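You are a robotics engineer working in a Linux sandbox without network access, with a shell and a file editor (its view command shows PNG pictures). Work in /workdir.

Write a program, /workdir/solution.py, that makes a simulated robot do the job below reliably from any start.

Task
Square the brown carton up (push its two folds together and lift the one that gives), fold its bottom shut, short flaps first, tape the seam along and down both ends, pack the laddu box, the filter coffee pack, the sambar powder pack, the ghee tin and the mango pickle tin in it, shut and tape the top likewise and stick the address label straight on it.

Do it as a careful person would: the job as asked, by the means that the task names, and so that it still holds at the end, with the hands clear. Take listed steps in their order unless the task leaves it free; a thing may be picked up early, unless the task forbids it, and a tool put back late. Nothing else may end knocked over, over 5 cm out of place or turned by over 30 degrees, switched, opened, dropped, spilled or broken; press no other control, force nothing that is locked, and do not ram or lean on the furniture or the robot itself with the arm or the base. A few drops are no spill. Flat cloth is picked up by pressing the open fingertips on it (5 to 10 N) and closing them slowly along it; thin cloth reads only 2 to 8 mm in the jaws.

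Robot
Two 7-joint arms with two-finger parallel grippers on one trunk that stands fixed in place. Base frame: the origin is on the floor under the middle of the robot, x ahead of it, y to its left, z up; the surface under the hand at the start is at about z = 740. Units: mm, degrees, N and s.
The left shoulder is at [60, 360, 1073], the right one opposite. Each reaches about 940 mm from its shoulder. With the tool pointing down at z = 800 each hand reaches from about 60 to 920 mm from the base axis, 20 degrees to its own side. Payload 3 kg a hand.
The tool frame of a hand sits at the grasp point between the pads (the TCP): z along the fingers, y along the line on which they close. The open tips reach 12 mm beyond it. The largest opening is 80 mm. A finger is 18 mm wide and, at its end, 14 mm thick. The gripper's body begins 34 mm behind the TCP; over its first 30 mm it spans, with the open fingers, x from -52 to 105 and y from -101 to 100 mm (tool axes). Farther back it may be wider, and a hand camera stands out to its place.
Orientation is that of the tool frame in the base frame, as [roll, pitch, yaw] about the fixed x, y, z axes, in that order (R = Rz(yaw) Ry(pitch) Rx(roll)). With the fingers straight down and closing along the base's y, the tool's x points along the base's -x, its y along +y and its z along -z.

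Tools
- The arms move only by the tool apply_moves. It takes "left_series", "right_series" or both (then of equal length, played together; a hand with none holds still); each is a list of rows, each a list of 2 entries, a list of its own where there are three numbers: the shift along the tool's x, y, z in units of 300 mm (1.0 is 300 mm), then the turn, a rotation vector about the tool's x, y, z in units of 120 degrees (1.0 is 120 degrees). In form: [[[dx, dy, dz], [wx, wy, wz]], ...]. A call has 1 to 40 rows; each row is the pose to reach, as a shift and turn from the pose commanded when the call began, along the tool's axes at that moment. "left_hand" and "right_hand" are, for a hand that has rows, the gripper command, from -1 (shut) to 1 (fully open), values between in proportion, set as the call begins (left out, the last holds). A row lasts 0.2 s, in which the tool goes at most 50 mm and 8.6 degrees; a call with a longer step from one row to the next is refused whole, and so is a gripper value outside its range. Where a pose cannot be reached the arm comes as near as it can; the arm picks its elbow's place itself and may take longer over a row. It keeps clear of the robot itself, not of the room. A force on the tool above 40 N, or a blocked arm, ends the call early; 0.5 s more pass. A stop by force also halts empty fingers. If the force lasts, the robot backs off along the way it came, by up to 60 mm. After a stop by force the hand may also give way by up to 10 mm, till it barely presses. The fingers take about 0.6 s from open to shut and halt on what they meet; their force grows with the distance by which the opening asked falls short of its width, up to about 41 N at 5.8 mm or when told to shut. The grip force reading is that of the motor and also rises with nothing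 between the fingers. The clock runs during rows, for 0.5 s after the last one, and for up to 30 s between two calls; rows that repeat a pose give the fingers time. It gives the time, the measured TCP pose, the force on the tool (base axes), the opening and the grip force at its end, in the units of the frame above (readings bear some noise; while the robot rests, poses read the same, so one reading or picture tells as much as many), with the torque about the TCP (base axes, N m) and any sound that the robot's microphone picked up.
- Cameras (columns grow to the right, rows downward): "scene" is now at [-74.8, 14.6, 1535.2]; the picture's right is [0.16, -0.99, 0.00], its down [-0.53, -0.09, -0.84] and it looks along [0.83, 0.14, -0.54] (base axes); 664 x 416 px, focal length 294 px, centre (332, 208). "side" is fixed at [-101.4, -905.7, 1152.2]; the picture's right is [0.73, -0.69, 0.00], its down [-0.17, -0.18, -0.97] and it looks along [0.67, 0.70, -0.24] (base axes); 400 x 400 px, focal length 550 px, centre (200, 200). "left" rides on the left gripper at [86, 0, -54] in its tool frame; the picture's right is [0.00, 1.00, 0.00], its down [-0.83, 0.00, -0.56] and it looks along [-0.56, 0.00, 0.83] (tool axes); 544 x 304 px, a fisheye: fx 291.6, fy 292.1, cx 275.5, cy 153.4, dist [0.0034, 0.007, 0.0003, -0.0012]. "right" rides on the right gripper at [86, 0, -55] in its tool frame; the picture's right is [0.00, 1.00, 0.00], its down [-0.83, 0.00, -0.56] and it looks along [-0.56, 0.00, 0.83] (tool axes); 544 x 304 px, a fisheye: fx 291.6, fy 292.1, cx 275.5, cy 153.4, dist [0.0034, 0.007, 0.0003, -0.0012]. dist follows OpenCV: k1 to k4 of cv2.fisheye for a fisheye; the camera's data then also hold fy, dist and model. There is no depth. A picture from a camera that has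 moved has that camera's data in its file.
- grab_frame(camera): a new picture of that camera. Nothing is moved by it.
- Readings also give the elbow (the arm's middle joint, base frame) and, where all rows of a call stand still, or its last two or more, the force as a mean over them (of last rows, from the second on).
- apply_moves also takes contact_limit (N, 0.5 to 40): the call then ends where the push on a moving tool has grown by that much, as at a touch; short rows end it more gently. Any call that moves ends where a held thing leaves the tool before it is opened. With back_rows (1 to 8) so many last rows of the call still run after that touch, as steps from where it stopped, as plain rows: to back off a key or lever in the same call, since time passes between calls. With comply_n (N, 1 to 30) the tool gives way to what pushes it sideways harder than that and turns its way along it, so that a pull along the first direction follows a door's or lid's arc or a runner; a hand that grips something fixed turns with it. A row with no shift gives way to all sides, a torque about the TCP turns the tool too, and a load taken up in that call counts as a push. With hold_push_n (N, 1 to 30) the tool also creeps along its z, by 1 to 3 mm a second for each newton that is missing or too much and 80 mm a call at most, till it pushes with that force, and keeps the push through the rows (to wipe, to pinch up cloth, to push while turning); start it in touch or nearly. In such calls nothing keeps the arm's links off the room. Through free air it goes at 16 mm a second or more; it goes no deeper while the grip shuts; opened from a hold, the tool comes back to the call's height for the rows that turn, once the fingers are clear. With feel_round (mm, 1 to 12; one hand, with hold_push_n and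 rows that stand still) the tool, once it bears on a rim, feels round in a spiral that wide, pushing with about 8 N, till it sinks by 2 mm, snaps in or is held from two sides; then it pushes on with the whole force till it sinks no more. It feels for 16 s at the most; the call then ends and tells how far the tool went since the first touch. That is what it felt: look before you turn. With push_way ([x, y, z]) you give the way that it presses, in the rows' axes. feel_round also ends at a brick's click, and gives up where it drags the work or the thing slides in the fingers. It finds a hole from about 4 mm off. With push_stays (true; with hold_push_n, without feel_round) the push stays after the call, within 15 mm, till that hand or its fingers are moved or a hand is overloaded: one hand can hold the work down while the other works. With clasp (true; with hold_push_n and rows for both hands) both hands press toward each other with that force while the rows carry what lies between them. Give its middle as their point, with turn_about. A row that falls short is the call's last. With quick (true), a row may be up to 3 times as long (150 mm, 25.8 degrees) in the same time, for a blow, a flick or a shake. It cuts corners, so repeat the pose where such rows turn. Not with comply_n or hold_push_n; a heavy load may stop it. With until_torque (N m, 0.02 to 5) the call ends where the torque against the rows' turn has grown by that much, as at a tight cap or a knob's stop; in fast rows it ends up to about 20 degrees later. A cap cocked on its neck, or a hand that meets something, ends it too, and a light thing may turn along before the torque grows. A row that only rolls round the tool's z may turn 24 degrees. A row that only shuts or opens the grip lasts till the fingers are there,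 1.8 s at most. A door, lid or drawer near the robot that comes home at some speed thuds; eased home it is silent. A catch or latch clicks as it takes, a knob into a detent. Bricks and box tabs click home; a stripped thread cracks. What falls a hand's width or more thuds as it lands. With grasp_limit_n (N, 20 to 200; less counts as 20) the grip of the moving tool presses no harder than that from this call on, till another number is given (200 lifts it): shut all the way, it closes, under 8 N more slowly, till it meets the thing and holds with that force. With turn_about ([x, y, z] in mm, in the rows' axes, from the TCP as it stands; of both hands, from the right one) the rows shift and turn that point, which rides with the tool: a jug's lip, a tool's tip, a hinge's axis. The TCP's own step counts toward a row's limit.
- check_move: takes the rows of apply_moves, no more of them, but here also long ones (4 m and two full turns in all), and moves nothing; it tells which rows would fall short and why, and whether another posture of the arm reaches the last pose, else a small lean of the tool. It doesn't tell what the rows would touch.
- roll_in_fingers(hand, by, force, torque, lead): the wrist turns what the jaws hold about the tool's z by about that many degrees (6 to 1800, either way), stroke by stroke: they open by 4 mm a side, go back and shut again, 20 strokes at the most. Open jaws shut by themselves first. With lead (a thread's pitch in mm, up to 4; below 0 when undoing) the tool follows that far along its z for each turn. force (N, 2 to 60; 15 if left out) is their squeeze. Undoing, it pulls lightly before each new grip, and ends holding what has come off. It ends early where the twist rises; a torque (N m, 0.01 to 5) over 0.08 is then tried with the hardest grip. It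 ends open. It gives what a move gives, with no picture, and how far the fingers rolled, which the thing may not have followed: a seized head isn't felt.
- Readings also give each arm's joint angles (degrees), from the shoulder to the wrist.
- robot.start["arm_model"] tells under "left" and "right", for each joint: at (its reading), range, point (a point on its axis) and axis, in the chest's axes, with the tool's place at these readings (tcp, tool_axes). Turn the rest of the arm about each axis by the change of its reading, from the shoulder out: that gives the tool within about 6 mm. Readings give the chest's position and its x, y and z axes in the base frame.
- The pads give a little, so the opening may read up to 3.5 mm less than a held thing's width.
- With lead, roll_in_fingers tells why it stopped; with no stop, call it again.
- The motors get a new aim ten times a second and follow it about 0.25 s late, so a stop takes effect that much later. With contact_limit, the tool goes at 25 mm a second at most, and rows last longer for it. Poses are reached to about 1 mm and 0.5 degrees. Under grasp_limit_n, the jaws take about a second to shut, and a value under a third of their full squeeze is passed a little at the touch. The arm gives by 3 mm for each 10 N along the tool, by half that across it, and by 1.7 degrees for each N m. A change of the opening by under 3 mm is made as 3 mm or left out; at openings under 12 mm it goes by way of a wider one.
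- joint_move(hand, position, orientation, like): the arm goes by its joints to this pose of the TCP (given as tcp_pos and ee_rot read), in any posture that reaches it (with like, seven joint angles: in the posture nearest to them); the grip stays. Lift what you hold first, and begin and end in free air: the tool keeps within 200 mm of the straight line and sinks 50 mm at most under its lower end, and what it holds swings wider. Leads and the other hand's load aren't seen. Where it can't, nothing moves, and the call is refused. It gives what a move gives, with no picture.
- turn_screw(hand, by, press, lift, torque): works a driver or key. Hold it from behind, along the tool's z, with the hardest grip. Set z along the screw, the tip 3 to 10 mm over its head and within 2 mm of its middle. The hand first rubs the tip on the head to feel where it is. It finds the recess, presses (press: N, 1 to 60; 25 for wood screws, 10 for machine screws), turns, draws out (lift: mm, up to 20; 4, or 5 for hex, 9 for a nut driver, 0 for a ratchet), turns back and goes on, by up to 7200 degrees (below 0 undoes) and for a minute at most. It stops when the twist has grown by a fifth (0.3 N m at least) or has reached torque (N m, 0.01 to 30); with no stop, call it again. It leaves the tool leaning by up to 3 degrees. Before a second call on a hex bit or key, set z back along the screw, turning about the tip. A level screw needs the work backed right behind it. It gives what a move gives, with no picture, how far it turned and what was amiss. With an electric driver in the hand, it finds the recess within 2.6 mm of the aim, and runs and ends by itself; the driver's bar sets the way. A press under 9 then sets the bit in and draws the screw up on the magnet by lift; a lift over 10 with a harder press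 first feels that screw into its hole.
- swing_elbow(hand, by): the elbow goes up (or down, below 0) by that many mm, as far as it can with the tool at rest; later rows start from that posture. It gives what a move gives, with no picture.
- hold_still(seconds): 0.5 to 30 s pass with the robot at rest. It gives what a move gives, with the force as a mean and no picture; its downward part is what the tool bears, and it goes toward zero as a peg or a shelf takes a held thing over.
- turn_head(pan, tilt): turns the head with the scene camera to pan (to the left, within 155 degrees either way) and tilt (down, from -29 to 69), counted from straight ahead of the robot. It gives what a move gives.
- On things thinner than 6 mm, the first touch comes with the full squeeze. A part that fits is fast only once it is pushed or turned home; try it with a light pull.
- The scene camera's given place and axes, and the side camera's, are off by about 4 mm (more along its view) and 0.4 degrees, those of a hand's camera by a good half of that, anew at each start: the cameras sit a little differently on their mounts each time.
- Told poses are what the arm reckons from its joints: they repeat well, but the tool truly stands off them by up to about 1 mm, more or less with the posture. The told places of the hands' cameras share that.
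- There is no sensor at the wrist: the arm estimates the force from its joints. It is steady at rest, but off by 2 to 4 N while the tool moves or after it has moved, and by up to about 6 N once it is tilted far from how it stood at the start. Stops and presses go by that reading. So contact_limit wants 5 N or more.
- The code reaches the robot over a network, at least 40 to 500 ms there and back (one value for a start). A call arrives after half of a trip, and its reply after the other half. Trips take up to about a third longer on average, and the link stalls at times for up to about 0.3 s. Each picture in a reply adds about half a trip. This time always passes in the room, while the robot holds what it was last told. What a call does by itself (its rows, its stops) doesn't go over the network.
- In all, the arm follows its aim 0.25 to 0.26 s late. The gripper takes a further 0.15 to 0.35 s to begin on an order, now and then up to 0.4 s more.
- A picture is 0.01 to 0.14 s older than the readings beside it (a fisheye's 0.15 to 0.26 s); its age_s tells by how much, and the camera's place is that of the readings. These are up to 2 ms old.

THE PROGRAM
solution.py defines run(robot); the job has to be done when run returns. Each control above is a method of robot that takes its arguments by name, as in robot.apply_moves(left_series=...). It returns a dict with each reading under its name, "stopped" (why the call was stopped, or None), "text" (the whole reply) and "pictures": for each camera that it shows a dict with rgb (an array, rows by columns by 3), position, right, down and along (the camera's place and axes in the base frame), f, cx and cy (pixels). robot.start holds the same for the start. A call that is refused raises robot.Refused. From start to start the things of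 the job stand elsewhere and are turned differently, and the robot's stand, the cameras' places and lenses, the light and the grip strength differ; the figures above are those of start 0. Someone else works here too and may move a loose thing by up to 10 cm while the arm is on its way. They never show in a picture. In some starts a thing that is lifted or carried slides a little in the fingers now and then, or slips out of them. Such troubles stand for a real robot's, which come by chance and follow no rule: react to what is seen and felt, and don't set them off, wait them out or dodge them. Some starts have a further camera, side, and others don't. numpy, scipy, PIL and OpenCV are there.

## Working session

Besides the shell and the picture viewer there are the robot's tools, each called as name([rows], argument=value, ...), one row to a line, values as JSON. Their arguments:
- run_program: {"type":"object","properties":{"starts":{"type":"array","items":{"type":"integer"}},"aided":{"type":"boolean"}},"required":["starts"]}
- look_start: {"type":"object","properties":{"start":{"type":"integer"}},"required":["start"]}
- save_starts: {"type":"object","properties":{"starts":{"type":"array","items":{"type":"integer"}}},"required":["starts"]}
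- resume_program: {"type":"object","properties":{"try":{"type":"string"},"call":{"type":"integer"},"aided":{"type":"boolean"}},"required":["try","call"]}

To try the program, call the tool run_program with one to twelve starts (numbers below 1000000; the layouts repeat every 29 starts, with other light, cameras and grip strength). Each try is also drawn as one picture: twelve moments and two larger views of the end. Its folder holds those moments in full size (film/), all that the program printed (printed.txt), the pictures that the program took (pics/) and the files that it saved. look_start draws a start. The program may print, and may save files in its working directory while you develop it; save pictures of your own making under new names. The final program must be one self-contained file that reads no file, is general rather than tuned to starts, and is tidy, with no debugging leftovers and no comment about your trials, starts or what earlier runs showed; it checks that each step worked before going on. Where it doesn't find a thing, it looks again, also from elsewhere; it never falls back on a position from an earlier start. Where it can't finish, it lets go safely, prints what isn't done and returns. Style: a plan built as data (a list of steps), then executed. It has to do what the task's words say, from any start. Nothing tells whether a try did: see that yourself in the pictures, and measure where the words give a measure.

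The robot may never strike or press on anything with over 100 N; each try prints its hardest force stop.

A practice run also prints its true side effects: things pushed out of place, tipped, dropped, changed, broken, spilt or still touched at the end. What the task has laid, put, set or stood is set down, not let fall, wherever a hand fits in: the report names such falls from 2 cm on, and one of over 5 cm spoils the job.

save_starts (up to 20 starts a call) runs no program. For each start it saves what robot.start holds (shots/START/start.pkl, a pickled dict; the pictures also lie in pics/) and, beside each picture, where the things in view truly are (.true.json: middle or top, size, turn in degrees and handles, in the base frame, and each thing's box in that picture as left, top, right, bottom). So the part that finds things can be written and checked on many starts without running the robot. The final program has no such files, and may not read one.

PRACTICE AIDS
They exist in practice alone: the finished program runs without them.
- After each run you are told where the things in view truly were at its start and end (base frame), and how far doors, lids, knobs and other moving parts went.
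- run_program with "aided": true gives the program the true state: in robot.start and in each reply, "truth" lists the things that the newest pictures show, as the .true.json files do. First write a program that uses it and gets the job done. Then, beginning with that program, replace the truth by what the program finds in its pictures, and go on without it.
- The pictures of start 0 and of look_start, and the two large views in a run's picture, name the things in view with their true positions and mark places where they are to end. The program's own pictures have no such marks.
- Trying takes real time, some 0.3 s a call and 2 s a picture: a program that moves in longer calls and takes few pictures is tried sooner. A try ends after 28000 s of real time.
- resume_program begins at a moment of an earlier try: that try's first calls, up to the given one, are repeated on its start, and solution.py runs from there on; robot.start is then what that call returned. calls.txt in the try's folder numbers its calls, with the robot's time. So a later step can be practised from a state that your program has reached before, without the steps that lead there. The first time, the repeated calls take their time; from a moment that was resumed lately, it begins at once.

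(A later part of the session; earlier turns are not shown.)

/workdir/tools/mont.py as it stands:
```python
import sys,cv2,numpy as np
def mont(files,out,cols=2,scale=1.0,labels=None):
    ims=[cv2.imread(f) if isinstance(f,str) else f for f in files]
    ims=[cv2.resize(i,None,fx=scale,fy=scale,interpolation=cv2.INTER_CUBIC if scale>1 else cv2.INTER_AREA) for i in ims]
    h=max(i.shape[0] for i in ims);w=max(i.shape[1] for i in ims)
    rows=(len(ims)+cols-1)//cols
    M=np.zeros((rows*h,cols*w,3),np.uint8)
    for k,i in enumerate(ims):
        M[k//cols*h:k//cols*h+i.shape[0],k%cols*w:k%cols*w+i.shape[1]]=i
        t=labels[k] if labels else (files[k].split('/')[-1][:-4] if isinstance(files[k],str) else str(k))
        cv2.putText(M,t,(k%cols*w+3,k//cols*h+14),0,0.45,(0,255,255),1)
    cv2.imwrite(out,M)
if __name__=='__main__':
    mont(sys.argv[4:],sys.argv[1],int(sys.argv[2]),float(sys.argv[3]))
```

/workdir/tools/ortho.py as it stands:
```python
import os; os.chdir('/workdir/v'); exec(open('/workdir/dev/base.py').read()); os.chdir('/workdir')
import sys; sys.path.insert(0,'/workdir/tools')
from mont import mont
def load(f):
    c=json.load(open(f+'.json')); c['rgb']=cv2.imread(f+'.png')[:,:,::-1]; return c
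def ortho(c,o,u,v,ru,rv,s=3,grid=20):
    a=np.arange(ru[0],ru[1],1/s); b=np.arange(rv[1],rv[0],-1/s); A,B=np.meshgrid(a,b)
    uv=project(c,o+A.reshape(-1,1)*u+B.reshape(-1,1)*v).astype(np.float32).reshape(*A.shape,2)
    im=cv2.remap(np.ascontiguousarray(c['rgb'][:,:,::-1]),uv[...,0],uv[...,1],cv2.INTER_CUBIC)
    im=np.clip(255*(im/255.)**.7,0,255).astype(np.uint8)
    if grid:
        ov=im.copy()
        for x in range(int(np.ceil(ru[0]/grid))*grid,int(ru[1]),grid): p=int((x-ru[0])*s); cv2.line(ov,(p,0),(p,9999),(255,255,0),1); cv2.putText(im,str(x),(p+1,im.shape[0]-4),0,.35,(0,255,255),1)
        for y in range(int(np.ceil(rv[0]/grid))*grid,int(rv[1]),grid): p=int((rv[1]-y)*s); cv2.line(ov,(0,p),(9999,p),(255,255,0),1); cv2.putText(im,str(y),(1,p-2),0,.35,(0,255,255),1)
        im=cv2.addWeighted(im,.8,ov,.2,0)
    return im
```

```bash
cd /workdir && cat src/b_vision.py src/c_things.py; cat dev/shim.py dev/runner.py; cat mk.sh res.sh lg.sh
```

```text
# -------------------------------------------------------------------- vision


def ramp(value, low, high):
    return np.clip((value - low) / (high - low), 0, 1)


class Colour(NamedTuple):
    """A range of hues with a least saturation; with white, very bright grey counts too."""
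    hues: tuple
    saturation: float
    white: float = 0.0

    def share(self, hsv):
        hue, saturation, value = cv2.split(hsv)
        low, high = self.hues
        inside = (high - low) / 2 - np.abs(wrap(hue - (low + high) / 2))
        tinted = ramp(inside, -4, 4) * ramp(saturation / self.saturation, 0.5, 1.5) * ramp(value, 0.12, 0.25)
        return np.maximum(tinted, self.white * ramp(value, 1.4, 2.0) * ramp(saturation, 0.4, 0.25))


CARD = Colour((25, 38), 0.2)
RED = Colour((-9, 9), 0.15)
ROLL = Colour((-9, 36), 0.2)
PAPER = Colour((0, -20), 1.0, white=1.0)


class Picture:
    """A camera's picture, scaled so that the table is grey with a brightness of 1."""

    def __init__(self, data, hidden=(), grey=None):
        self.eye = np.array(data["position"], float)
        self.axes = np.array([data["right"], data["down"], data["along"]], float)
        self.focal = vec(data["f"], data.get("fy", data["f"]))
        self.middle = vec(data["cx"], data["cy"])
        self.dist = data["dist"] if data.get("model") == "fisheye" else None
        rgb = np.asarray(data["rgb"], np.float32)
        self.clear = np.ones(rgb.shape[:2], np.uint8)
        for solid in hidden:
            if ((solid - self.eye) @ self.axes[2]).min() > 0:
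                cv2.fillConvexPoly(self.clear, cv2.convexHull(self.project(solid).astype(np.int32)), 0)
        self.grey = self.table_colour(rgb) if grey is None else grey
        self.rgb = rgb / self.grey

    def project(self, points):
        local = (points - self.eye) @ self.axes.T
        radius = np.hypot(local[..., 0], local[..., 1]) + 1e-9
        angle = np.arctan2(radius, local[..., 2])
        if self.dist is None:
            stretch = np.tan(np.minimum(angle, 1.5))
        else:
            stretch = angle * np.polyval([*self.dist[::-1], 1], angle ** 2)
        return self.middle + self.focal * local[..., :2] * (stretch / radius)[..., None]

    def sample(self, points, image=None):
        """The colours at a grid of points, and which of the points are in view."""
        pixels = self.project(points).astype(np.float32)
        colours = cv2.remap(self.rgb if image is None else image, pixels, None, cv2.INTER_LINEAR)
        return colours, cv2.remap(self.clear.astype(np.float32), pixels, None, cv2.INTER_LINEAR) > 0.99

    def table_colour(self, rgb):
        colours, seen = self.sample(block(range(580, 1000, 6), range(-600, 300, 6), [TABLE])[None], rgb)
        logs = np.log(colours[seen] + 1)
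        tints = logs - logs.mean(1, keepdims=True)
        alike = np.ones(len(logs), bool)
        for width in (0.2, 0.1, 0.06):
            alike = np.linalg.norm(tints - np.median(tints[alike], 0), axis=1) < width
        return np.exp(np.median(tints[alike], 0) + np.median(logs[alike])).astype(np.float32)


class Overhead:
    """A picture cast on a level plane: a square map about a centre, step mm to the pixel."""

    def __init__(self, picture, centre, reach, step):
        self.eye, self.step = picture.eye, step
        self.corner = centre - vec(reach, reach, 0)
        ticks = np.arange(0, 2 * reach, step)
        self.points = self.corner + np.dstack([*np.meshgrid(ticks, ticks), np.zeros((len(ticks),) * 2)])
        rgb, self.seen = picture.sample(self.points)
        self.hsv = cv2.cvtColor(rgb, cv2.COLOR_RGB2HSV)

    def outline(self, solids):
        """The mask of the pixels that these convex solids cover."""
        mask = np.zeros(self.seen.shape, np.uint8)
        for solid in solids:
            rays = solid - self.eye
            cast = self.eye + rays * ((self.corner[2] - self.eye[2]) / np.minimum(rays[:, 2:], -20))
            pixels = np.round((cast - self.corner)[:, :2] / self.step * 16).astype(np.int32)
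            cv2.fillConvexPoly(mask, cv2.convexHull(pixels), 1, shift=4)
        return mask


class Shape(NamedTuple):
    """How a thing looks: parts(*joints) lists its convex solids, each with its colour."""
    parts: object
    reach: float
    height: float
    least_match: float
    joints: tuple = ()
    symmetry: float = 180


class Sighting(NamedTuple):
    frame: Pose
    joints: tuple
    match: float
    seen: float
    pictures: list


def climb(score, start, steps):
    """Maximise score, starting anew with ever smaller steps."""
    best = np.array(start, float)
    for size in (1, -0.4, 0.15):
        simplex = np.vstack([np.zeros(len(best)), np.eye(len(best)) * size])
        options = {"initial_simplex": simplex, "xatol": abs(size) / 12, "fatol": np.inf}
        best = best + steps * minimize(lambda shift: -score(best + steps * shift), simplex[0],
                                       method="Nelder-Mead", options=options).x
    return best


def fit(pictures, shape, guess, margin=40, step=1.0):
    """Slide, turn and bend the shape from a guess until its outline best covers its colours."""
    centre = guess.at(vec(0, 0, shape.height))
    maps = [Overhead(picture, centre, shape.reach + margin, step) for picture in pictures]
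    colours = {colour for colour, _ in shape.parts(*shape.joints)}
    print_size = np.ones((2 * round(2 / step) + 1,) * 2)
    evidence = [(view, colour, (2 * cv2.morphologyEx(colour.share(view.hsv), cv2.MORPH_CLOSE, print_size) - 1) * view.seen)
                for view in maps for colour in colours]

    def masks(values):
        frame, parts = spot(*values[:3], guess.p[2]), shape.parts(*values[3:])
        for view, colour, votes in evidence:
            yield view, votes, view.outline([frame.at(solid) for own, solid in parts if own == colour])

    def score(values):
        return sum(float(votes[mask > 0].sum()) for _, votes, mask in masks(values))

    stride = 8 * step
    values = climb(score, [*guess.p[:2], guess.yaw, *shape.joints],
                   vec(stride, stride, min(8, 60 * stride / shape.reach), *[12] * len(shape.joints)))
    inner, outer, seen = [], [], []
    band = np.ones((2 * round(7 / step) + 1,) * 2, np.uint8)
    for view, votes, mask in masks(values):
        inner.append(votes[(mask > 0) & view.seen])
        outer.append(votes[(cv2.dilate(mask, band) > mask) & view.seen])
        seen.append(len(inner[-1]) / max(1, mask.sum()))
    inner, outer = np.concatenate(inner), np.concatenate(outer)
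    match = (inner.mean() - outer.mean()) / 2 if len(inner) and len(outer) else 0.0
    return Sighting(spot(*values[:3], guess.p[2]), tuple(values[3:]), match, max(seen), pictures)


def patches(picture, shape):
    """Frames on the table under the patches of the shape's first colour, the largest first."""
    colour = shape.parts(*shape.joints)[0][0]
    view = Overhead(picture, vec(780, -150, TABLE + shape.height), 680, 2.0)
    on_table = view.seen & (np.abs(view.points[..., 0] - 770) < 260)
    share = (colour if colour == PAPER else colour._replace(white=0)).share(view.hsv)
    mask = cv2.morphologyEx(((share > 0.5) & on_table).astype(np.uint8), cv2.MORPH_CLOSE, np.ones((3, 3)))
    mask = cv2.morphologyEx(mask, cv2.MORPH_OPEN, np.ones((4, 4)))
    contours = cv2.findContours(mask, cv2.RETR_EXTERNAL, cv2.CHAIN_APPROX_SIMPLE)[0]
    found = []
    for contour in sorted(contours, key=cv2.contourArea, reverse=True):
        middle, (length, width), yaw = cv2.minAreaRect(contour)
        if 0.04 < cv2.contourArea(contour) * (view.step / shape.reach) ** 2 < 5:
            found.append(spot(*(view.corner[:2] + vec(*middle) * view.step), wrap(yaw + 90 * (width > length), 180)))
    return found[:4]


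def recognise(pictures, shape, guess=None):
    """The sighting of the shape near the guess, or else anywhere on the table; None if there is none."""
    fine = float(np.clip(shape.reach / 200, 0.5, 1))

    def best_of(seeds):
        rough = [fit(pictures, shape, seed, 110, 3 * fine) for seed in seeds]
        if rough:
            best = max(rough, key=lambda found: found.match * min(1, found.seen / 0.8))
            found = fit(pictures, shape._replace(joints=best.joints), best.frame, 30, fine)
            if found.match > shape.least_match and found.seen > 0.5:
                return found._replace(frame=spot(*found.frame.p[:2], wrap(found.frame.yaw, shape.symmetry),
                                                 found.frame.p[2]))
        return None

    return (best_of([guess] if guess is not None else [])
            or best_of([seed for picture in pictures for seed in patches(picture, shape)]))

# -------------------------------------------------------------------- things
# A carton's frame has x across it, away from the robot, and y along its seam.

HALF_WIDTH, HALF_LENGTH, FLAP = 77, 112, 75
UPRIGHT_RIM, UPTURNED_RIM = 103.0, 176.5
FEEDER_HEIGHT = 75


class Good(NamedTuple):
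    """A thing to pack, its place in the carton, and how the hand leans and slants to get it there."""
    name: str
    size: tuple
    colour: Colour
    place: tuple
    lean: float
    slant: float
    lift: float

    @property
    def round(self):
        return self.size[0] == self.size[1]

    @property
    def shape(self):
        length, width, height = self.size
        solid = (drum(0, 0, width / 2, (0, height)) if self.round
                 else block((-length / 2, length / 2), (-width / 2, width / 2), (0, height)))
        return Shape(lambda: [(self.colour, solid)], length / 2 + 20, height, 0.55)


GOODS = (
    Good("laddu box", (110, 55, 35), Colour((-32, -7), 0.15, 0.8), (6, -43, 0), 20, 20, 10),
    Good("filter coffee pack", (90, 50, 36), Colour((115, 170), 0.09, 0.8), (6, 38, 0), 20, -16, 14),
    Good("sambar powder pack", (85, 50, 30), Colour((7, 26), 0.2, 0.8), (6, 38, 36), 17, -12, 2),
    Good("ghee tin", (54, 54, 40), Colour((35, 58), 0.2, 1.0), (-24, -43, 35), 5, 8, 2),
    Good("mango pickle tin", (54, 54, 40), Colour((-8, 9), 0.15, 1.0), (34, -43, 35), 25, 10, 4),
)


def flat_parts():
    return [(CARD, block((-125.5, 125.5), (-185, 185), (0, 9)))]


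def tube_parts(skew):
    """The squared carton on its side, its top skew mm to the left of its bottom."""
    return [(CARD, np.vstack([block((-125.5, 125.5), (-113, 113), (0,)),
                              block((-125.5, 125.5), (skew - 113, skew + 113), (156,))]))]


def carton_parts(rim, near=None, far=None, right=None, left=None):
    """The standing carton, shut or with its upper flaps leaning outward by these angles."""
    if near is None:
        return [(CARD, block((-79, 79), (-114, 114), (0, rim + 2)))]
    solids = [block((-79, 79), (-114, 114), (0, rim))] * (rim == UPRIGHT_RIM)
    for side, long, short in ((-1, near, right), (1, far, left)):
        solids += [vec(side * HALF_WIDTH, 0, 0) + block((-2, 2), (-112, 112), (0, rim)),
                   vec(0, side * HALF_LENGTH, 0) + block((-77, 77), (-2, 2), (0, rim - 4)),
                   vec(side * HALF_WIDTH, 0, rim) + block((-2, 2), (-110, 110), (0, FLAP)) @ rot(Y, side * long).T,
                   vec(0, side * HALF_LENGTH, rim - 4) + block((-73, 73), (-2, 2), (0, FLAP)) @ rot(X, -side * short).T]
    return [(CARD, solid) for solid in solids]


def gun_parts():
    """The tape gun on its side: handle, roll and hub, about the place where it is gripped."""
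    return [(RED, block((-117.5, 12), (-12, 12), (17, 41))),
            (ROLL, drum(71, 26, 55.5, (5.5, 52.5))),
            (RED, drum(71, 26, 36, (52,)))]


def label_shape(height):
    return Shape(lambda: [(PAPER, block((-57, 57), (-38, 38), (height,)))], 70, height, 0.4)


FLAT = Shape(flat_parts, 230, 9, 0.68)
TUBE = Shape(tube_parts, 200, 156, 0.7, joints=(0,))
UPTURNED_OPEN = Shape(lambda: carton_parts(UPTURNED_RIM, 0, 0, 0, 0), 220, UPTURNED_RIM + FLAP, 0.45)
UPTURNED_SHUT = Shape(lambda: carton_parts(UPTURNED_RIM), 200, UPTURNED_RIM, 0.6)
UPRIGHT_OPEN = Shape(lambda: carton_parts(UPRIGHT_RIM, 0, 0, 0, 0), 200, UPRIGHT_RIM + FLAP, 0.45)
UPRIGHT_SPREAD = Shape(lambda *flaps: carton_parts(UPRIGHT_RIM, *flaps), 220, UPRIGHT_RIM + 40, 0.45, (50,) * 4)
UPRIGHT_SHUT = Shape(lambda: carton_parts(UPRIGHT_RIM), 180, UPRIGHT_RIM, 0.6)
TAPE_GUN = Shape(gun_parts, 150, 40, 0.6, symmetry=360)
LABEL = label_shape(FEEDER_HEIGHT)

# ---- development shim
import pickle,json,time,os,traceback,sys
np.set_printoptions(precision=1,suppress=True,linewidth=200)
LOG=open('log.txt','w'); TR={}; CNT=[0]
def log(*a): print(*a,file=LOG,flush=True)
def ii(a): return '['+','.join(str(int(round(x))) for x in a)+']'
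def angs():
    c=TR.get('brown carton')
    s=f"C{ii(c['centre'])}{c['yaw']+90:.0f}"+(f"t{c['tilt']}" if c['tilt'] not in(0,90) else '')+' ' if c else ''
    return s+' '.join(''.join(w[0] for w in n.split()[2:])+f"={t['now']:.0f}" for n,t in sorted(FRESH.items()) if 'now' in t and abs(t['now'])>2 and abs(t['now']-90)>1.5 and 'back wall' not in n and 'right wall' not in n)
FRESH={}; LAST={}
def moves():
    s=''
    for n,t in FRESH.items():
        if 'carton' in n: continue
        p=np.array(t['centre']); o=LAST.get(n)
        if o is None or np.linalg.norm(p-o[0])>3 or t['tilt']!=o[1]:
            if o is not None: s+=f" {n.split()[0][:3]}{ii(p)}{t['yaw']:.0f}"+(f"t{t['tilt']}" if t['tilt'] else '')
            LAST[n]=(p,t['tilt'])
    return s
class Proxy:
    def __init__(s,r): s._r=r; s.start=r.start; s.Refused=r.Refused
    def __getattr__(s,name):
        def call(**kw):
            try: r=getattr(s._r,name)(**kw)
            except s.Refused as e: log('REFUSED',name,e); raise
            CNT[0]+=1
            if 'truth' in r and name=='grab_frame' : FRESH.clear(); FRESH.update({t['name']:t for t in r['truth']}); TR.update(FRESH)
            elif 'truth' in r: FRESH.clear(); FRESH.update({t['name']:t for t in r['truth']}); TR.update(FRESH)
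            if name=='joint_move': h=kw['hand']; log(f"#{CNT[0]} J{h[0]}",ii(r[h+'_joint angles']),r['stopped'] or '')
            if name=='grab_frame' and 'truth' in r: json.dump(r['truth'],open(f'truth_{CNT[0]:03d}.json','w'))
            if name=='grab_frame':
                p=r['pictures'][kw['camera']]; nm=f"p{CNT[0]:03d}_{kw['camera']}"; cv2.imwrite(nm+'.png',p['rgb'][:,:,::-1])
                d={k:np.asarray(v).tolist() for k,v in p.items() if k!='rgb'}; b=JOB[0].body; d['grey']=np.asarray(b.grey.get(kw['camera'],[])).tolist(); d['w']=b.reply.get(kw['camera']+'_grip_width',80); json.dump(d,open(nm+'.json','w'))
            return r
        return call
_play=Body.play
def play(s,rows,options):
    t=time.time(); n=CNT[0]
    try: return _play(s,rows,options)
    finally:
        if CNT[0]>n:
            r=s.reply; line=f"#{CNT[0]}"
            for h in HANDS:
                F=s.force(h)
                if h not in rows[0]:
                    if np.linalg.norm(F)>8: line+=f" ({h[0]}F{ii(F)})"
                    continue
                P=s.pose(h); e,ea=P.gap(rows[-1][h])
                line+=f" {h[0].upper()}{ii(P.p)}"+(f" e{ii(P.p-rows[-1][h].p)}/{ea:.0f}" if e>3 or ea>1.5 else '')+(f" F{ii(F)}" if np.linalg.norm(F)>4 else '')+(f" w{s.width(h):.1f}"+(f" g{r[h+'_gripper_force']:.0f}" if options.get(h+'_hand')==-1 else '') if h+'_hand' in options else '')+(f" q{ii(r[h+'_joint angles'])}" if ea>4 or e>12 else '')
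            extra=[l for l in r['text'].split('\n') if not l.startswith(('clock','left_','right_','chest','head ','head:','pictures','truth','left joints','right joints','stops so','stopped in'))]
            log(line,'|',angs()+moves(),(r['stopped'] or '')[:90],*[e[:160].replace('rip, ','r') for e in extra])
Body.play=play
_fit=fit
def fit(pictures,shape,guess,*a,**k):
    s=_fit(pictures,shape,guess,*a,**k); FITS.append(s); return s
FITS=[]; JOB=[None]
def note(*a): log('  ',*a)
def print(*a,**k):
    import builtins
    builtins.print(*a,**k)
    if 'file' not in k: builtins.print('!!',*a,file=LOG,flush=True)
def snap(cams=('scene','side')):
    for c in cams:
        try: JOB[0].body.robot.grab_frame(camera=c)
        except Exception as e: pass
def dump(o):
    if isinstance(o,Pose): return ('Pose',o.p,o.R)
    if isinstance(o,Held): return ('Held',)+tuple(dump(x) for x in o)
    if isinstance(o,dict): return {k:dump(v) for k,v in o.items()}
    return o
def undump(o):
    if isinstance(o,tuple) and o and isinstance(o[0],str) and o[0] in('Pose','Held'): return globals()[o[0]](*[undump(x) for x in o[1:]])
    if isinstance(o,dict): return {k:undump(v) for k,v in o.items()}
    return o
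def mark(job,name):
    log(f'=== {name} @{CNT[0]} t={job.body.reply["clock"]:.0f} real={time.time()-T0:.0f}')
    st=dict(n=CNT[0],TR=TR,job=dump({k:v for k,v in vars(job).items() if k!='body'}),body=dump({k:v for k,v in vars(job.body).items() if k not in('robot','reply')}))
    pickle.dump(st,open(f'state_{CNT[0]:03d}.pkl','wb')); open('marks.txt','a').write(f'{CNT[0]} {name}\n')
T0=time.time()
def begin(robot):
    job=Job(Proxy(robot)); JOB[0]=job; cfg=json.load(open('/workdir/dev/cfg.json')); first=None
    if robot.start['clock']>0:
        st=pickle.load(open(cfg['state'],'rb')); CNT[0]=st['n']; TR.update(st['TR']); vars(job).update(undump(st['job'])); vars(job.body).update(undump(st['body'])); first=cfg['first']
    return job,cfg,first
_recognise=recognise
def carton_truth(shape):
    c=FRESH.get('brown carton')
    if c is None: return None
    F=spot(*c['centre'][:2],wrap(c['yaw']+90,180))
    if shape is FLAT: return F@spot(0,-75,0,0)
    if shape is TUBE: return F
    return F@spot(77 if shape in(UPTURNED_OPEN,UPTURNED_SHUT) else -77,0,0,0)
def recognise(pictures,shape,guess=None):
    FITS.clear(); f=_recognise(pictures,shape,guess)
    name=[k for k,v in globals().items() if v is shape] or [g.name for g in GOODS if g.colour==shape.parts()[0][0]] or ['address label']; name=name[0]
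    if guess is None: return f
    if f is None: note('see',name,'NONE',[(ii(x.frame.p[:2]),round(float(x.match),2),round(x.seen,2)) for x in FITS[-2:]]); return f
    t=FRESH.get({'LABEL':'address label'}.get(name,name)); F=spot(*t['centre'][:2],t['yaw']+90*('label' in t['name'])) if t else (carton_truth(shape) if name.isupper() and name not in('TAPE_GUN','LABEL') else None)
    d=np.linalg.norm(f.frame.p-guess.p)
    note('see',name,ii(f.frame.p[:2]),f'{f.frame.yaw:.1f}',ii(f.joints) if f.joints else '',f'm{f.match:.2f} s{f.seen:.2f}',f"err{F.local(f.frame.p)[:2]} {wrap(f.frame.yaw-F.yaw,180):.1f}" if F else '',f'MOVED {d:.0f}' if d>25 else '')
    return f
def run(robot):
    job,cfg,first=begin(robot); names=[s.name for s in PLAN]
    global let_go
    _let_go=let_go
    def let_go(job): snap(); _let_go(job)
    for step in PLAN[names.index(first) if first else 0:]:
        mark(job,step.name)
        if step.name==cfg.get('stop'): snap(); return
        try:
            if not carry_out(job,step._replace(tries=min(step.tries,cfg.get('tries',9)))): log('FAIL',step.name); snap(); return
        except Exception as e:
            log('FAIL',traceback.format_exc(limit=-4)); snap(); return
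        if step.name==names[0]: note({k[:5]:ii([*v.p[:2],v.yaw]) for k,v in job.places.items()})
    mark(job,'end'); snap()
#!/bin/bash
# mk.sh [experiment] : solution.py = src + shim + runner or experiment
cd /workdir; cat src/[a-z]_*.py dev/shim.py dev/${1:-runner}.py > solution.py; python3 -m py_compile solution.py
#!/bin/bash
# res.sh run 'step words' ['stop words'] : prepare a resume; res.sh - - 'stop words' only sets the stop
cd /workdir; python3 - "$@" <<'P'
import sys,glob,json,re
exec(open('/workdir/tools/off.py').read()); exec(open('/workdir/src/z_plan.py').read()); cfg={}
if sys.argv[1]!='-':
    R=run_dir(sys.argv[1]); n,name=[l.strip().split(' ',1) for l in open(R+'/marks.txt') if sys.argv[2] in l][0]
    name=[s.name for s in PLAN if os.environ['FIRST'] in s.name][0] if 'FIRST' in os.environ else name
    cfg=dict(state=f'{R}/state_{int(n):03d}.pkl',first=name); print(R.split('/')[-1],n,name)
if len(sys.argv)>3: cfg['stop']=[s.name for s in PLAN if sys.argv[3] in s.name][0]
json.dump(cfg,open('/workdir/dev/cfg.json','w'))
P
#!/bin/bash
cd /workdir; R=$(ls -d runs/* | tail -1); cat ${RUN:-$R}/log.txt
```

```bash
cd /workdir && grep -n -B6 -A3 'landed on the tape gun' runs/070_start5/log.txt | cut -c1-220 | head -70; echo ------; grep -n -B5 -A1 'landed on the tape gun' runs/070_start12/log.txt | cut -c1-220 | head -50
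```

```text
89-#92 (lF[2,0,18]) R[623,-248,1118] | C[587,-159,866]-12 lw=87 
90-   see UPTURNED_SHUT [668,-177] -13.9  m0.95 s0.68 err[ 6.5 -0.9] -1.9 
91-#94 (lF[1,2,19]) R[715,-468,972] | C[587,-159,866]-12 lw=87 
92-   see TAPE_GUN [742,-479] -7.2  m0.85 s0.94  
93-#96 (lF[1,2,19]) R[741,-480,804] w50.4 | C[587,-159,866]-12 lw=87 
94-#97 (lF[0,-1,8]) R[742,-479,803] e[1,0,34]/0 q[-11,42,1,107,1,13,-4] | C[588,-159,866]-12 bbf=79 fbf=84 lw=87 stopped in row 2 (right hand): the force on the tool changed by as much as was asked; the 
95:!! Trouble in 'tape the bottom': the hand has landed on the tape gun
96-#100 L[678,-139,938] F[0,-1,8] w80.1 | C[588,-159,866]-12 bbf=79 fbf=84 lw=87 
97-#101 L[681,-119,967] e[-2,0,-6]/0 | C[592,-146,866]-14 bbf=52 fbf=53 lw=88 
98-#102 L[682,-120,1045] e[-1,0,-5]/0 | C[592,-146,866]-14 bbf=52 fbf=53 lw=88 
--
108-#113 (lF[0,1,19]) R[630,-229,1118] | C[595,-146,866]-14 lw=88 
109-   see UPTURNED_SHUT [674,-167] -15.1  m0.95 s0.72 err[ 4.7 -1.7] -1.1 
110-#115 (lF[0,3,19]) R[714,-466,972] | C[594,-146,866]-14 lw=88 
111-   see TAPE_GUN [746,-480] -7.3  m0.77 s1.00  
112-#117 (lF[0,2,19]) R[746,-480,804] w49.9 | C[594,-146,866]-14 lw=88 
113-#118 (lF[-2,-1,9]) R[746,-480,804] e[0,0,35]/0 F[0,-2,4] q[-9,42,0,106,5,14,-7] | C[595,-146,866]-14 bbf=81 fbf=83 lw=88 stopped in row 2 (right hand): the force on the tool changed by as much as was asked; the 
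114:!! Trouble in 'tape the bottom': the hand has landed on the tape gun
115-#121 L[684,-118,938] F[-2,0,10] w80.1 | C[595,-146,866]-14 bbf=81 fbf=83 lw=88 
116-#122 L[688,-100,967] e[-1,-1,-6]/0 | C[597,-137,866]-14 bbf=52 fbf=53 lw=88 
117-#123 L[688,-99,1044] e[0,-1,-6]/0 | C[597,-137,866]-14 bbf=52 fbf=53 lw=88 
--
127-#134 (lF[-1,3,18]) R[636,-220,1119] | C[597,-137,866]-14 lw=88 
128-   see UPTURNED_SHUT [674,-158] -15.1  m0.95 s0.73 err[ 2.9 -1.5] -1.1 
129-#136 (lF[-1,3,18]) R[720,-465,972] | C[597,-137,866]-14 lw=88 
130-   see TAPE_GUN [744,-481] -7.3  m0.82 s1.00  
131-#138 (lF[0,2,18]) R[744,-482,804] w49.9 | C[597,-137,866]-14 lw=88 
132-#139 (lF[-1,0,8]) R[744,-482,802] e[0,0,33]/0 q[-10,42,0,106,5,14,-7] | C[598,-137,866]-14 bbf=81 fbf=84 lw=88 stopped in row 2 (right hand): the force on the tool changed by as much as was asked; the 
133:!! Trouble in 'tape the bottom': the hand has landed on the tape gun
134-#142 L[689,-108,938] F[-1,0,8] w80.1 | C[598,-137,866]-14 bbf=81 fbf=84 lw=88 
135-#143 L[693,-90,967] e[0,-1,-5]/0 | C[601,-127,866]-15 bbf=52 fbf=53 lw=88 
136-#144 L[693,-90,1045] e[0,-1,-5]/0 | C[601,-127,866]-15 bbf=52 fbf=53 lw=88 
--
336-#345 (lF[0,-2,23]) R[636,-195,1045] | C[756,-140,797]-2t91 bbf=88 fbf=88 lw=88 
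337-   see UPRIGHT_SHUT [683,-139] -2.0  m0.93 s0.73 err[ 3.7 -1.3] -0.0 
338-#347 (lF[0,-1,23]) R[717,-468,972] | C[756,-140,796]-2t91 bbf=88 fbf=88 lw=88 
339-   see TAPE_GUN [744,-488] -6.7  m0.87 s0.94  
340-#349 (lF[0,-1,22]) R[744,-488,804] w49.5 | C[756,-140,796]-2t91 fbf=88 lw=88 
341-#350 (lF[0,0,10]) R[744,-488,801] e[0,0,32]/0 q[-14,42,4,106,-2,13,-3] | C[756,-140,795]-2 btf=85 fbf=88 ftf=82 lw=88 stopped in row 2 (right hand): the force on the tool changed by as much as was asked; the 
342:!! Trouble in 'tape the top': the hand has landed on the tape gun
343-#353 L[682,-84,866] F[0,-1,10] w80.1 | C[756,-140,795]-2 btf=85 fbf=88 ftf=82 lw=88 
344-#354 L[681,-64,896] e[-1,-1,-4]/0 | C[758,-140,792]-2t88 bbf=88 btf=49 ftf=50 ltf=88 lw=88 rtf=88 lad[692,-177,767]-1t2 fil[700,-99,767]0t2 sam[699,-94,800]-2t2 ghe[672,-175,805]-88t2 man[727,-176,803]-50t2 
345-#355 L[683,-64,1045] e[0,-1,-5]/0 | C[758,-140,792]-2t88 btf=49 ftf=46 ltf=88 lw=88 rtf=88 
--
355-#366 (lF[-4,4,24]) R[646,-199,1044] | C[758,-140,793]-2t88 bbf=88 ftf=87 lw=88 
356-   see UPRIGHT_SHUT [685,-138] -1.5  m0.91 s0.72 err[ 3.7 -0.6] 0.5 
357-#368 (lF[-4,4,23]) R[717,-474,972] | C[758,-140,793]-2t88 bbf=88 ftf=87 lw=88 
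358-   see TAPE_GUN [746,-488] -6.7  m0.81 s1.00  
359-#370 (lF[-4,5,24]) R[747,-488,805] w49.5 | C[758,-140,793]-2t88 bbf=88 ftf=87 lw=88 
360-#371 (lF[-3,1,9]) R[747,-488,803] e[1,1,34]/0 F[0,-1,5] q[-14,42,4,105,-3,14,-3] | C[758,-140,792]-2t88 bbf=88 btf=85 ftf=80 lw=88 stopped in row 2 (right hand): the force on the tool changed by as much as was asked;
361:!! Trouble in 'tape the top': the hand has landed on the tape gun
362-#374 L[689,-86,866] F[-3,1,9] w80.1 | C[758,-140,792]-2t88 bbf=88 btf=85 ftf=79 lw=88 
363-#375 L[690,-67,896] e[0,-1,-5]/0 | C[758,-138,792]-2t88 bbf=88 btf=50 ftf=46 ltf=88 lw=88 rtf=88 
364-#376 L[690,-67,1044] e[0,-1,-6]/0 | C[758,-138,792]-2t88 bbf=88 btf=49 ftf=46 ltf=88 lw=88 rtf=88 
--
374-#387 (lF[-5,4,23]) R[645,-198,1045] | C[758,-138,792]-2t88 bbf=88 ftf=87 lw=88 
375-   see UPRIGHT_SHUT [685,-136] -1.5  m0.89 s0.72 err[ 3.6 -0.1] 0.5 
376-#389 (lF[-4,4,23]) R[719,-474,972] | C[758,-138,792]-2t88 bbf=88 ftf=87 lw=88 
377-   see TAPE_GUN [747,-488] -7.0  m0.82 s1.00  
378-#391 (lF[-4,4,23]) R[747,-488,804] w49.9 | C[758,-138,792]-2t88 bbf=88 ftf=87 lw=88 
379-#392 (lF[-4,2,8]) R[747,-488,803] e[0,0,34]/0 F[0,0,5] q[-14,42,4,105,-4,14,-2] | C[758,-138,792]-2t88 bbf=88 btf=85 ftf=80 lw=88 red[778,-474,769]-7 stopped in row 2 (right hand): the force on the tool changed by as
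380:!! Trouble in 'tape the top': the hand has landed on the tape gun
381-#395 L[689,-85,866] F[-4,1,7] w80.1 | C[758,-138,792]-2t88 bbf=88 btf=85 ftf=80 lw=88 
382-#396 L[689,-65,896] e[0,0,-4]/0 | C[758,-136,792]-2t88 bbf=88 btf=50 ftf=46 ltf=88 lw=88 rtf=88 lad[692,-174,766]-1t2 man[727,-172,803]-50t2 
383-#397 L[690,-66,1045] e[0,-1,-5]/0 | C[758,-136,792]-2t88 bbf=88 btf=49 ftf=46 ltf=88 lw=88 rtf=88 
--
393-#408 (lF[-5,6,24]) R[646,-196,1046] | C[758,-136,792]-2t88 bbf=88 ftf=87 lw=88 
394-   see UPRIGHT_SHUT [685,-134] -1.6  m0.90 s0.72 err[ 3.9 -0.5] 0.4 
395-#410 (lF[-5,5,24]) R[720,-475,972] | C[758,-136,792]-2t88 bbf=88 ftf=87 lw=88 
396-   see TAPE_GUN [747,-487] -7.4  m0.82 s1.00  
------
72-   see UPTURNED_SHUT [667,-183] -12.8  m0.95 s0.70 err[ 7.  -4.3] -1.8 
73-#74 (lF[0,5,19]) R[753,-548,973] | C[585,-163,866]-11 lw=87 
74-   see TAPE_GUN [781,-537] 31.7  m0.82 s0.96  
75-#76 (lF[1,4,18]) R[780,-537,804] w50.2 | C[585,-163,866]-11 lw=87 
76-#77 (lF[0,0,9]) R[781,-537,803] e[0,0,34]/0 q[-25,50,12,88,9,30,-58] | C[587,-163,866]-11 bbf=78 fbf=84 lw=87 stopped in row 2 (right hand): the force on the tool changed by as much as was asked; the 
77:!! Trouble in 'tape the bottom': the hand has landed on the tape gun
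78-#80 L[679,-140,938] F[0,0,10] w79.9 | C[587,-163,866]-11 bbf=78 fbf=84 lw=87 
--
91-   see UPTURNED_SHUT [672,-171] -13.3  m0.92 s0.72 err[ 5.  -2.9] -0.3 
92-#95 (lF[-2,3,19]) R[752,-544,972] | C[593,-150,866]-13 lw=88 
93-   see TAPE_GUN [783,-536] 31.8  m0.77 s1.00  
94-#97 (lF[-2,2,19]) R[782,-536,804] w50.0 | C[593,-150,866]-13 lw=88 
95-#98 (lF[-2,-1,8]) R[783,-537,804] e[0,-1,35]/0 q[-23,51,10,87,13,31,-60] | C[594,-150,866]-13 bbf=81 fbf=84 lw=88 stopped in row 2 (right hand): the force on the tool changed by as much as was asked; the 
96:!! Trouble in 'tape the bottom': the hand has landed on the tape gun
97-#101 L[684,-122,938] F[-2,0,9] w79.9 | C[594,-150,866]-13 bbf=81 fbf=84 lw=88 
--
110-   see UPTURNED_SHUT [676,-160] -14.4  m0.92 s0.73 err[ 3.9 -2.7] -0.4 
111-#116 (lF[0,2,18]) R[755,-542,973] | C[598,-138,866]-14 lw=88 
112-   see TAPE_GUN [783,-536] 31.4  m0.78 s1.00  
113-#118 (lF[-1,3,18]) R[783,-536,805] w49.9 | C[598,-138,866]-14 lw=88 
114-#119 (lF[-3,1,9]) R[783,-536,804] e[0,0,35]/0 q[-28,51,16,88,4,30,-55] | C[598,-138,866]-14 bbf=81 fbf=84 lw=88 stopped in row 2 (right hand): the force on the tool changed by as much as was asked; the 
115:!! Trouble in 'tape the bottom': the hand has landed on the tape gun
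116-#122 L[690,-110,938] F[-3,2,10] w79.9 | C[598,-138,866]-14 bbf=81 fbf=84 lw=88 
--
129-   see UPTURNED_SHUT [680,-149] -15.4  m0.94 s0.73 err[ 4.9 -3.2] -0.4 
130-#137 (lF[0,1,16]) R[754,-541,972] | C[602,-125,866]-15 lw=88 
131-   see TAPE_GUN [784,-536] 31.3  m0.78 s1.00  
132-#139 (lF[0,2,16]) R[783,-536,805] w50.0 | C[603,-125,866]-15 lw=88 red[799,-505,769]31 
133-#140 R[784,-536,804] e[0,0,35]/0 q[-23,50,10,88,13,31,-59] | C[604,-126,866]-15 bbf=79 fbf=83 lw=88 stopped in row 2 (right hand): the force on the tool changed by as much as was asked; the 
134:!! Trouble in 'tape the bottom': the hand has landed on the tape gun
135-#143 L[697,-100,939] F[-1,1,7] w79.9 | C[604,-126,866]-15 bbf=79 fbf=83 lw=88 
```

```bash
cd /workdir && cat tools/sum.py tools/off.py tools/k.py; python3 tools/sum.py 70 | cut -c1-200
```

```text
import sys,glob,re
for n in sys.argv[1:]:
  for R in sorted(glob.glob(f'/workdir/runs/{int(n):03d}_*')):
    L=open(R+'/log.txt').read().splitlines(); m=[l for l in L if l.startswith('===')]; T='\n'.join(L)
    print(R.split('/')[-1],m[-1],'grip',re.findall(r'w2[12]\.\d g(\d+)',T)[:1],'tube',re.findall(r'see TUBE \S+ \S+ (\S+)',T)[:1],'tape',[min(map(int,x.split())) for x in re.findall(r'tape \[(.*)\]',T)]); k=0
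    for i,l in enumerate(L):
        c=lambda: ([x.split()[0] for x in L[:i] if x.startswith('#')] or ['#'])[-1]
        if l.startswith(('!!','FAIL')) or 'MOVED' in l or 'NONE' in l:
            k+=1
            if k<7: print('    ',c(),l[:150])
        elif l.startswith('   label'): print('  ',l[:60])
        elif re.search('heard:.*(thud|crack|clat|knock)',l): print('    ',l.split()[0],l[l.index('heard'):][:80])
import sys,glob,json,pickle,time,os
sys.path.insert(0,'/workdir/tools')
from mont import mont
for f in sorted(glob.glob('/workdir/src/[a-y]_*.py')): exec(compile(open(f).read(),f,'exec'))
np.set_printoptions(precision=1,suppress=True,linewidth=200)
def ii(a): return '['+','.join(str(int(round(x))) for x in a)+']'
def raw(f):
    c=json.load(open(f+'.json')); c['rgb']=cv2.imread(f+'.png')[:,:,::-1]; return c
CAM=Pose(vec(86,0,-54.5),np.column_stack([Y,vec(-.826,0,-.5635),vec(-.5635,0,.826)]))
def load(f,w=80,grey=None):
    c=raw(f); hid=[]
    if c.get('model')=='fisheye':
        T=Pose(np.array(c['position']),np.array([c['right'],c['down'],c['along']]).T)@CAM.inverse()
        hid=[T.at(np.vstack([block((-13,13),(s*(w/2-3),s*(w/2+18)),(-9,15)),block((-15,15),(s*(w/2+3),s*(w/2+32)),(-34,))])) for s in (1,-1)]
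    return Picture(c,hid,grey)
def truth(n):
    T={}
    for f in glob.glob(f'/workdir/shots/{n}/pics/*.true.json'):
        d=json.load(open(f))
        for t in (d if isinstance(d,list) else d['things']): T[t['name']]=t
    return T
def draw(pic,shape,s,step=1.0,margin=30):
    v=Overhead(pic,s.frame.at(vec(0,0,shape.height)),shape.reach+margin,step)
    im=cv2.cvtColor(v.hsv,cv2.COLOR_HSV2BGR); im=np.clip(im*80,0,255).astype(np.uint8); im[~v.seen]//=3
    parts=shape.parts(*(s.joints or shape.joints))
    for col in {c for c,_ in parts}:
        m=v.outline([s.frame.at(p) for c,p in parts if c==col]); cv2.drawContours(im,cv2.findContours(m,cv2.RETR_LIST,1)[0],-1,(255,255,0),1)
    return im
def run_dir(n=None):
    if n is None: return sorted(glob.glob('/workdir/runs/*'))[-1]
    a,_,b=str(n).partition(':'); return sorted(glob.glob(f'/workdir/runs/{int(a):03d}_start'+(b or '*')))[-1]
def rpic(R,n):
    f=glob.glob(f'{R}/p{n:03d}_*.json')[0][:-5]; c=json.load(open(f+'.json'))
    return load(f,c['w'],np.array(c['grey'],np.float32) if c['grey'] else None)
def rtruth(R,n): return {t['name']:t for t in json.load(open(f'{R}/truth_{n:03d}.json'))}
exec(open('/workdir/tools/ortho.py').read())
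import pickle
st=pickle.load(open('/workdir/shots/19/start.pkl','rb'))
ARM={h:Arm(st,h) for h in('left','right')}
def follow(h,poses,q=None,show=True):
    a=ARM[h]; q=a.at if q is None else q; cur=a.fk(q)[:2]; worst=0
    for P in poses:
        k=int(max(np.linalg.norm(P[0]-cur[0])/40,ang(P[1],cur[1])/10))+1; w=0
        for j in range(k):
            q,e=a.ik(lerp(cur,P,(j+1)/k),q,14); w=max(w,e)
        q,e=a.ik(P,q,30)
        cur=P; worst=max(worst,e)
        if show: print(h,ii(P[0]),'z',np.round(P[1][:,2],2).tolist(),'q',ii(q),f'e={e:.0f} way={w:.0f}')
    return q,worst
def allsol(h,P,n=30):
    a=ARM[h]; rng=np.random.default_rng(0); out=[]
    for i in range(n):
        q,e=a.ik(P,rng.uniform(a.lim[:,0]*.6,a.lim[:,1]*.8),60)
        if e<2 and not any(np.abs(q-o).max()<15 for o in out): out.append(q)
    return [ii(q) for q in out]
070_start1 === square the carton up @5 t=5 real=8 grip [] tube [] tape []
     #13    see FLAT NONE [('[629,-205]', 0.28, np.float64(0.76)), ('[632,-209]', 0.34, np.float64(0.76))]
     #13 !! Trouble in 'square the carton up': the carton does not look as it should
     #26    see FLAT NONE [('[639,-180]', 0.2, np.float64(0.8)), ('[631,-208]', 0.34, np.float64(0.76))]
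     #26 !! Trouble in 'square the carton up': the carton does not look as it should
     #39    see FLAT NONE [('[640,-181]', 0.2, np.float64(0.8)), ('[632,-209]', 0.33, np.float64(0.76))]
     #39 !! Trouble in 'square the carton up': the carton does not look as it should
070_start12 === tape the bottom @71 t=172 real=200 grip [] tube ['[-25]'] tape []
     #13    see FLAT [684,-154] -10.6  m0.76 s1.00  MOVED 45
     #77 !! Trouble in 'tape the bottom': the hand has landed on the tape gun
     #98 !! Trouble in 'tape the bottom': the hand has landed on the tape gun
     #119 !! Trouble in 'tape the bottom': the hand has landed on the tape gun
     #140 !! Trouble in 'tape the bottom': the hand has landed on the tape gun
     #150 FAIL tape the bottom
070_start13 === pack the sambar powder pack @284 t=643 real=680 grip ['36'] tube ['[-25]'] tape [26, 58, 84]
     #84    see FLAT [683,-170] 1.0  m0.79 s1.00  MOVED 165
     #91 !! Trouble in 'square the carton up': the arm stopped: stopped in row 5 (right hand): the force on the tool passed its limit at 40 N (the readings are
     #257 heard: thud
     #257 !! Trouble in 'pack the filter coffee pack': the arm stopped: stopped in row 9 (left hand): the held thing left the tool; the commanded pose is now th
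     #290 !! Trouble in 'pack the sambar powder pack': the sambar powder pack is not square in the jaws
     #305 !! Trouble in 'pack the sambar powder pack': the sambar powder pack is not square in the jaws
     #320 !! Trouble in 'pack the sambar powder pack': the sambar powder pack is not square in the jaws
070_start4 === tape the bottom @123 t=252 real=266 grip ['33'] tube ['[-24]'] tape []
     #65    see FLAT [681,-151] -8.1  m0.74 s1.00 err[ 1.1 -2.3] 0.9 MOVED 60
     #79    see TUBE [651,-210] -8.6 [-24] m0.91 s1.00 err[-1.6 -3.9] -0.6 MOVED 26
     #143 !! Trouble in 'tape the bottom': the left hand fell short of its pose
     #150 !! Trouble in letting go: the arm stopped: stopped in row 5 (left hand): the force on the tool passed its limit at 45 N (the readings are from after t
     #155 !! Trouble in letting go: the arm stopped: stopped in row 3 (right hand): the force on the tool passed its limit at 62 N (the readings are from after 
     #160 !! Trouble in letting go: the arm stopped: stopped in row 2 (left hand): the force on the tool passed its limit at 61 N (the readings are from after t
070_start5 === tape the top @344 t=763 real=853 grip ['33'] tube ['[-26]'] tape [1, 49, 84]
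     #97 !! Trouble in 'tape the bottom': the hand has landed on the tape gun
     #118 !! Trouble in 'tape the bottom': the hand has landed on the tape gun
     #139 !! Trouble in 'tape the bottom': the hand has landed on the tape gun
     #350 !! Trouble in 'tape the top': the hand has landed on the tape gun
     #371 !! Trouble in 'tape the top': the hand has landed on the tape gun
     #392 !! Trouble in 'tape the top': the hand has landed on the tape gun
070_start9 === end @450 t=1119 real=1270 grip ['31'] tube ['[-29]'] tape [21, 78, 91, 27, 89, 83]
     #53 !! Trouble in 'square the carton up': the flat carton does not slide into place
     #89 !! Trouble in 'square the carton up': the flat carton does not slide into place
     #129 !! Trouble in 'stand the carton bottom up': the arm stopped: stopped in row 21 (left hand): the force on the tool passed its limit at 40 N (the readin
     #303    see ghee tin [723,148] -16.6  m0.95 s1.00 err[-1.9 -0.9] -86.6 MOVED 41
      label [-32.8  -6.7   0. ] 89.91507097471356 0.8906398
```

```bash
cd /workdir && ls runs/070_start12 | head -80 | tr '\n' ' '; echo; sed -n 70,82p runs/070_start12/calls.txt | cut -c1-400; grep -n -A1 -B1 'w2[12]\.' runs/070_start{5,9,13,4}/log.txt | cut -c1-200
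```

```text
calls.txt film film.png log.txt marks.txt p004_left.json p004_left.png p005_right.json p005_right.png p007_left.json p007_left.png p008_right.json p008_right.png p014_left.json p014_left.png p015_right.json p015_right.png p017_left.json p017_left.png p018_right.json p018_right.png p028_left.json p028_left.png p029_right.json p029_right.png p031_left.json p031_left.png p032_right.json p032_right.png p044_left.json p044_left.png p045_right.json p045_right.png p073_right.json p073_right.png p075_right.json p075_right.png p078_scene.json p078_scene.png p079_side.json p079_side.png p089_left.json p089_left.png p090_right.json p090_right.png p094_right.json p094_right.png p096_right.json p096_right.png p099_scene.json p099_scene.png p100_side.json p100_side.png p110_left.json p110_left.png p111_right.json p111_right.png p115_right.json p115_right.png p117_right.json p117_right.png p120_scene.json p120_scene.png p121_side.json p121_side.png p131_left.json p131_left.png p132_right.json p132_right.png p136_right.json p136_right.png p138_right.json p138_right.png p141_scene.json p141_scene.png p142_side.json p142_side.png p151_scene.json p151_scene.png p152_side.json 
70 165.8 s apply_moves
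71 172.0 s apply_moves
72 173.5 s apply_moves
73 173.8 s grab_frame
74 176.7 s apply_moves
75 177.0 s grab_frame
76 179.7 s apply_moves
77 181.1 s apply_moves
78 181.4 s grab_frame
79 181.9 s grab_frame
80 183.6 s apply_moves
81 185.1 s apply_moves
82 187.1 s apply_moves
runs/070_start5/log.txt-151-#160 (lF[0,1,19]) R[743,-482,770] | C[600,-127,866]-15 lw=88 
runs/070_start5/log.txt:152:#161 (lF[-1,2,19]) R[743,-482,769] w22.0 g33 | C[600,-127,866]-15 lw=88 
runs/070_start5/log.txt-153-#162 (lF[0,1,18]) R[742,-482,969] | C[600,-127,866]-15 lw=88 red[775,-469,969]-7 
--
runs/070_start5/log.txt-164-#173 R[758,134,988] | C[599,-127,866]-15 bbf=88 fbf=88 lw=88 red[749,100,996]-106t90 
runs/070_start5/log.txt:165:#174 L[695,-92,950] w0.0 g0 R[758,134,989] w22.0 g33 | C[599,-127,866]-15 bbf=88 fbf=88 lw=88 
runs/070_start5/log.txt-166-#175 L[696,-93,934] e[1,0,12]/0 F[0,3,18] R[758,134,989] | C[601,-127,866]-15 bbf=88 fbf=88 lw=88 
--
runs/070_start9/log.txt-173-#187 (lF[1,3,18]) R[763,-534,770] | C[587,-169,866]-13 lw=88 
runs/070_start9/log.txt:174:#188 (lF[1,2,18]) R[762,-535,770] w22.1 g31 | C[587,-169,866]-13 lw=88 
runs/070_start9/log.txt-175-#189 (lF[1,2,18]) R[762,-534,969] F[0,0,-4] | C[587,-169,866]-13 lw=88 red[789,-507,968]19 
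--
runs/070_start9/log.txt-186-#200 R[737,96,989] F[3,-2,-4] | C[590,-170,866]-13 lw=88 red[727,58,995]-105t90 
runs/070_start9/log.txt:187:#201 L[678,-134,950] w0.0 g0 R[737,96,989] F[3,-2,-4] w22.1 g31 | C[590,-170,866]-13 lw=88 
runs/070_start9/log.txt-188-#202 L[678,-134,931] e[1,-1,8]/1 F[-1,0,16] R[737,96,989] F[4,-2,-4] | C[591,-170,866]-13 lw=88 
--
runs/070_start9/log.txt-365-#379 (lF[6,2,19]) R[765,-535,770] F[2,0,5] | C[755,-141,792]-5 lw=88 
runs/070_start9/log.txt:366:#380 (lF[6,2,18]) R[765,-536,770] w22.1 g31 | C[755,-141,792]-5 lw=88 
runs/070_start9/log.txt-367-#381 (lF[6,2,18]) R[764,-535,969] F[2,0,-5] | C[755,-141,792]-5 lw=88 red[791,-508,969]20 
--
runs/070_start9/log.txt-378-#392 R[701,157,916] F[4,-2,-5] | C[755,-141,792]-5 lw=88 red[698,118,922]-95t90 
runs/070_start9/log.txt:379:#393 L[682,-79,878] w0.0 g0 R[701,157,916] F[5,-1,-5] w22.1 g31 | C[755,-141,792]-5 lw=88 
runs/070_start9/log.txt-380-#394 L[682,-79,857] e[1,1,8]/0 F[-6,4,15] R[700,157,916] F[5,-1,-5] | C[755,-141,792]-5 lw=88 
--
runs/070_start13/log.txt-160-#168 (lF[1,5,18]) R[718,-750,769] | C[585,-160,866]-12 lw=87 
runs/070_start13/log.txt:161:#169 (lF[1,5,19]) R[718,-750,770] w22.1 g36 | C[585,-161,866]-12 lw=87 
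runs/070_start13/log.txt-162-#170 (lF[1,5,19]) R[718,-750,968] | C[585,-161,866]-12 lw=87 red[746,-727,968]10 
--
runs/070_start13/log.txt-173-#181 R[734,110,988] | C[585,-157,866]-12 lw=87 red[725,75,997]-104t90 
runs/070_start13/log.txt:174:#182 L[676,-121,952] w0.0 g21 R[733,110,989] F[-1,0,-4] w22.1 g36 | C[585,-157,866]-12 lw=87 
runs/070_start13/log.txt-175-#183 L[677,-120,932] e[1,0,10]/0 F[-2,2,14] R[733,110,989] F[0,0,-4] | C[586,-157,866]-12 lw=87 
--
runs/070_start4/log.txt-125-#129 (lF[2,2,18]) R[814,-616,770] F[2,-1,5] | C[583,-179,866]-14  
runs/070_start4/log.txt:126:#130 (lF[2,2,19]) R[814,-617,769] w22.0 g33 | C[583,-179,866]-14  
runs/070_start4/log.txt-127-#131 (lF[2,2,18]) R[814,-616,969] | C[583,-179,866]-14  red[843,-589,969]16 
--
runs/070_start4/log.txt-138-#142 R[731,90,989] F[-1,-3,-3] | C[586,-180,866]-14  red[720,52,995]-105t90 
runs/070_start4/log.txt:139:#143 L[669,-139,1002] e[-2,0,51]/0 w0.0 g0 q[16,60,50,51,-42,80,-2] R[730,90,988] w22.0 g33 | C[586,-180,866]-14   left hand out of reach, approached as far as the arm can:
runs/070_start4/log.txt-140-!! Trouble in 'tape the bottom': the left hand fell short of its pose
```

```bash
cd /workdir && python3 tools/mont.py /tmp/a.png 2 1.3 runs/070_start12/p075_right.png runs/070_start12/p07[89]_s*.png runs/070_start5/p095_right.png
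```

```text
(no output)
```

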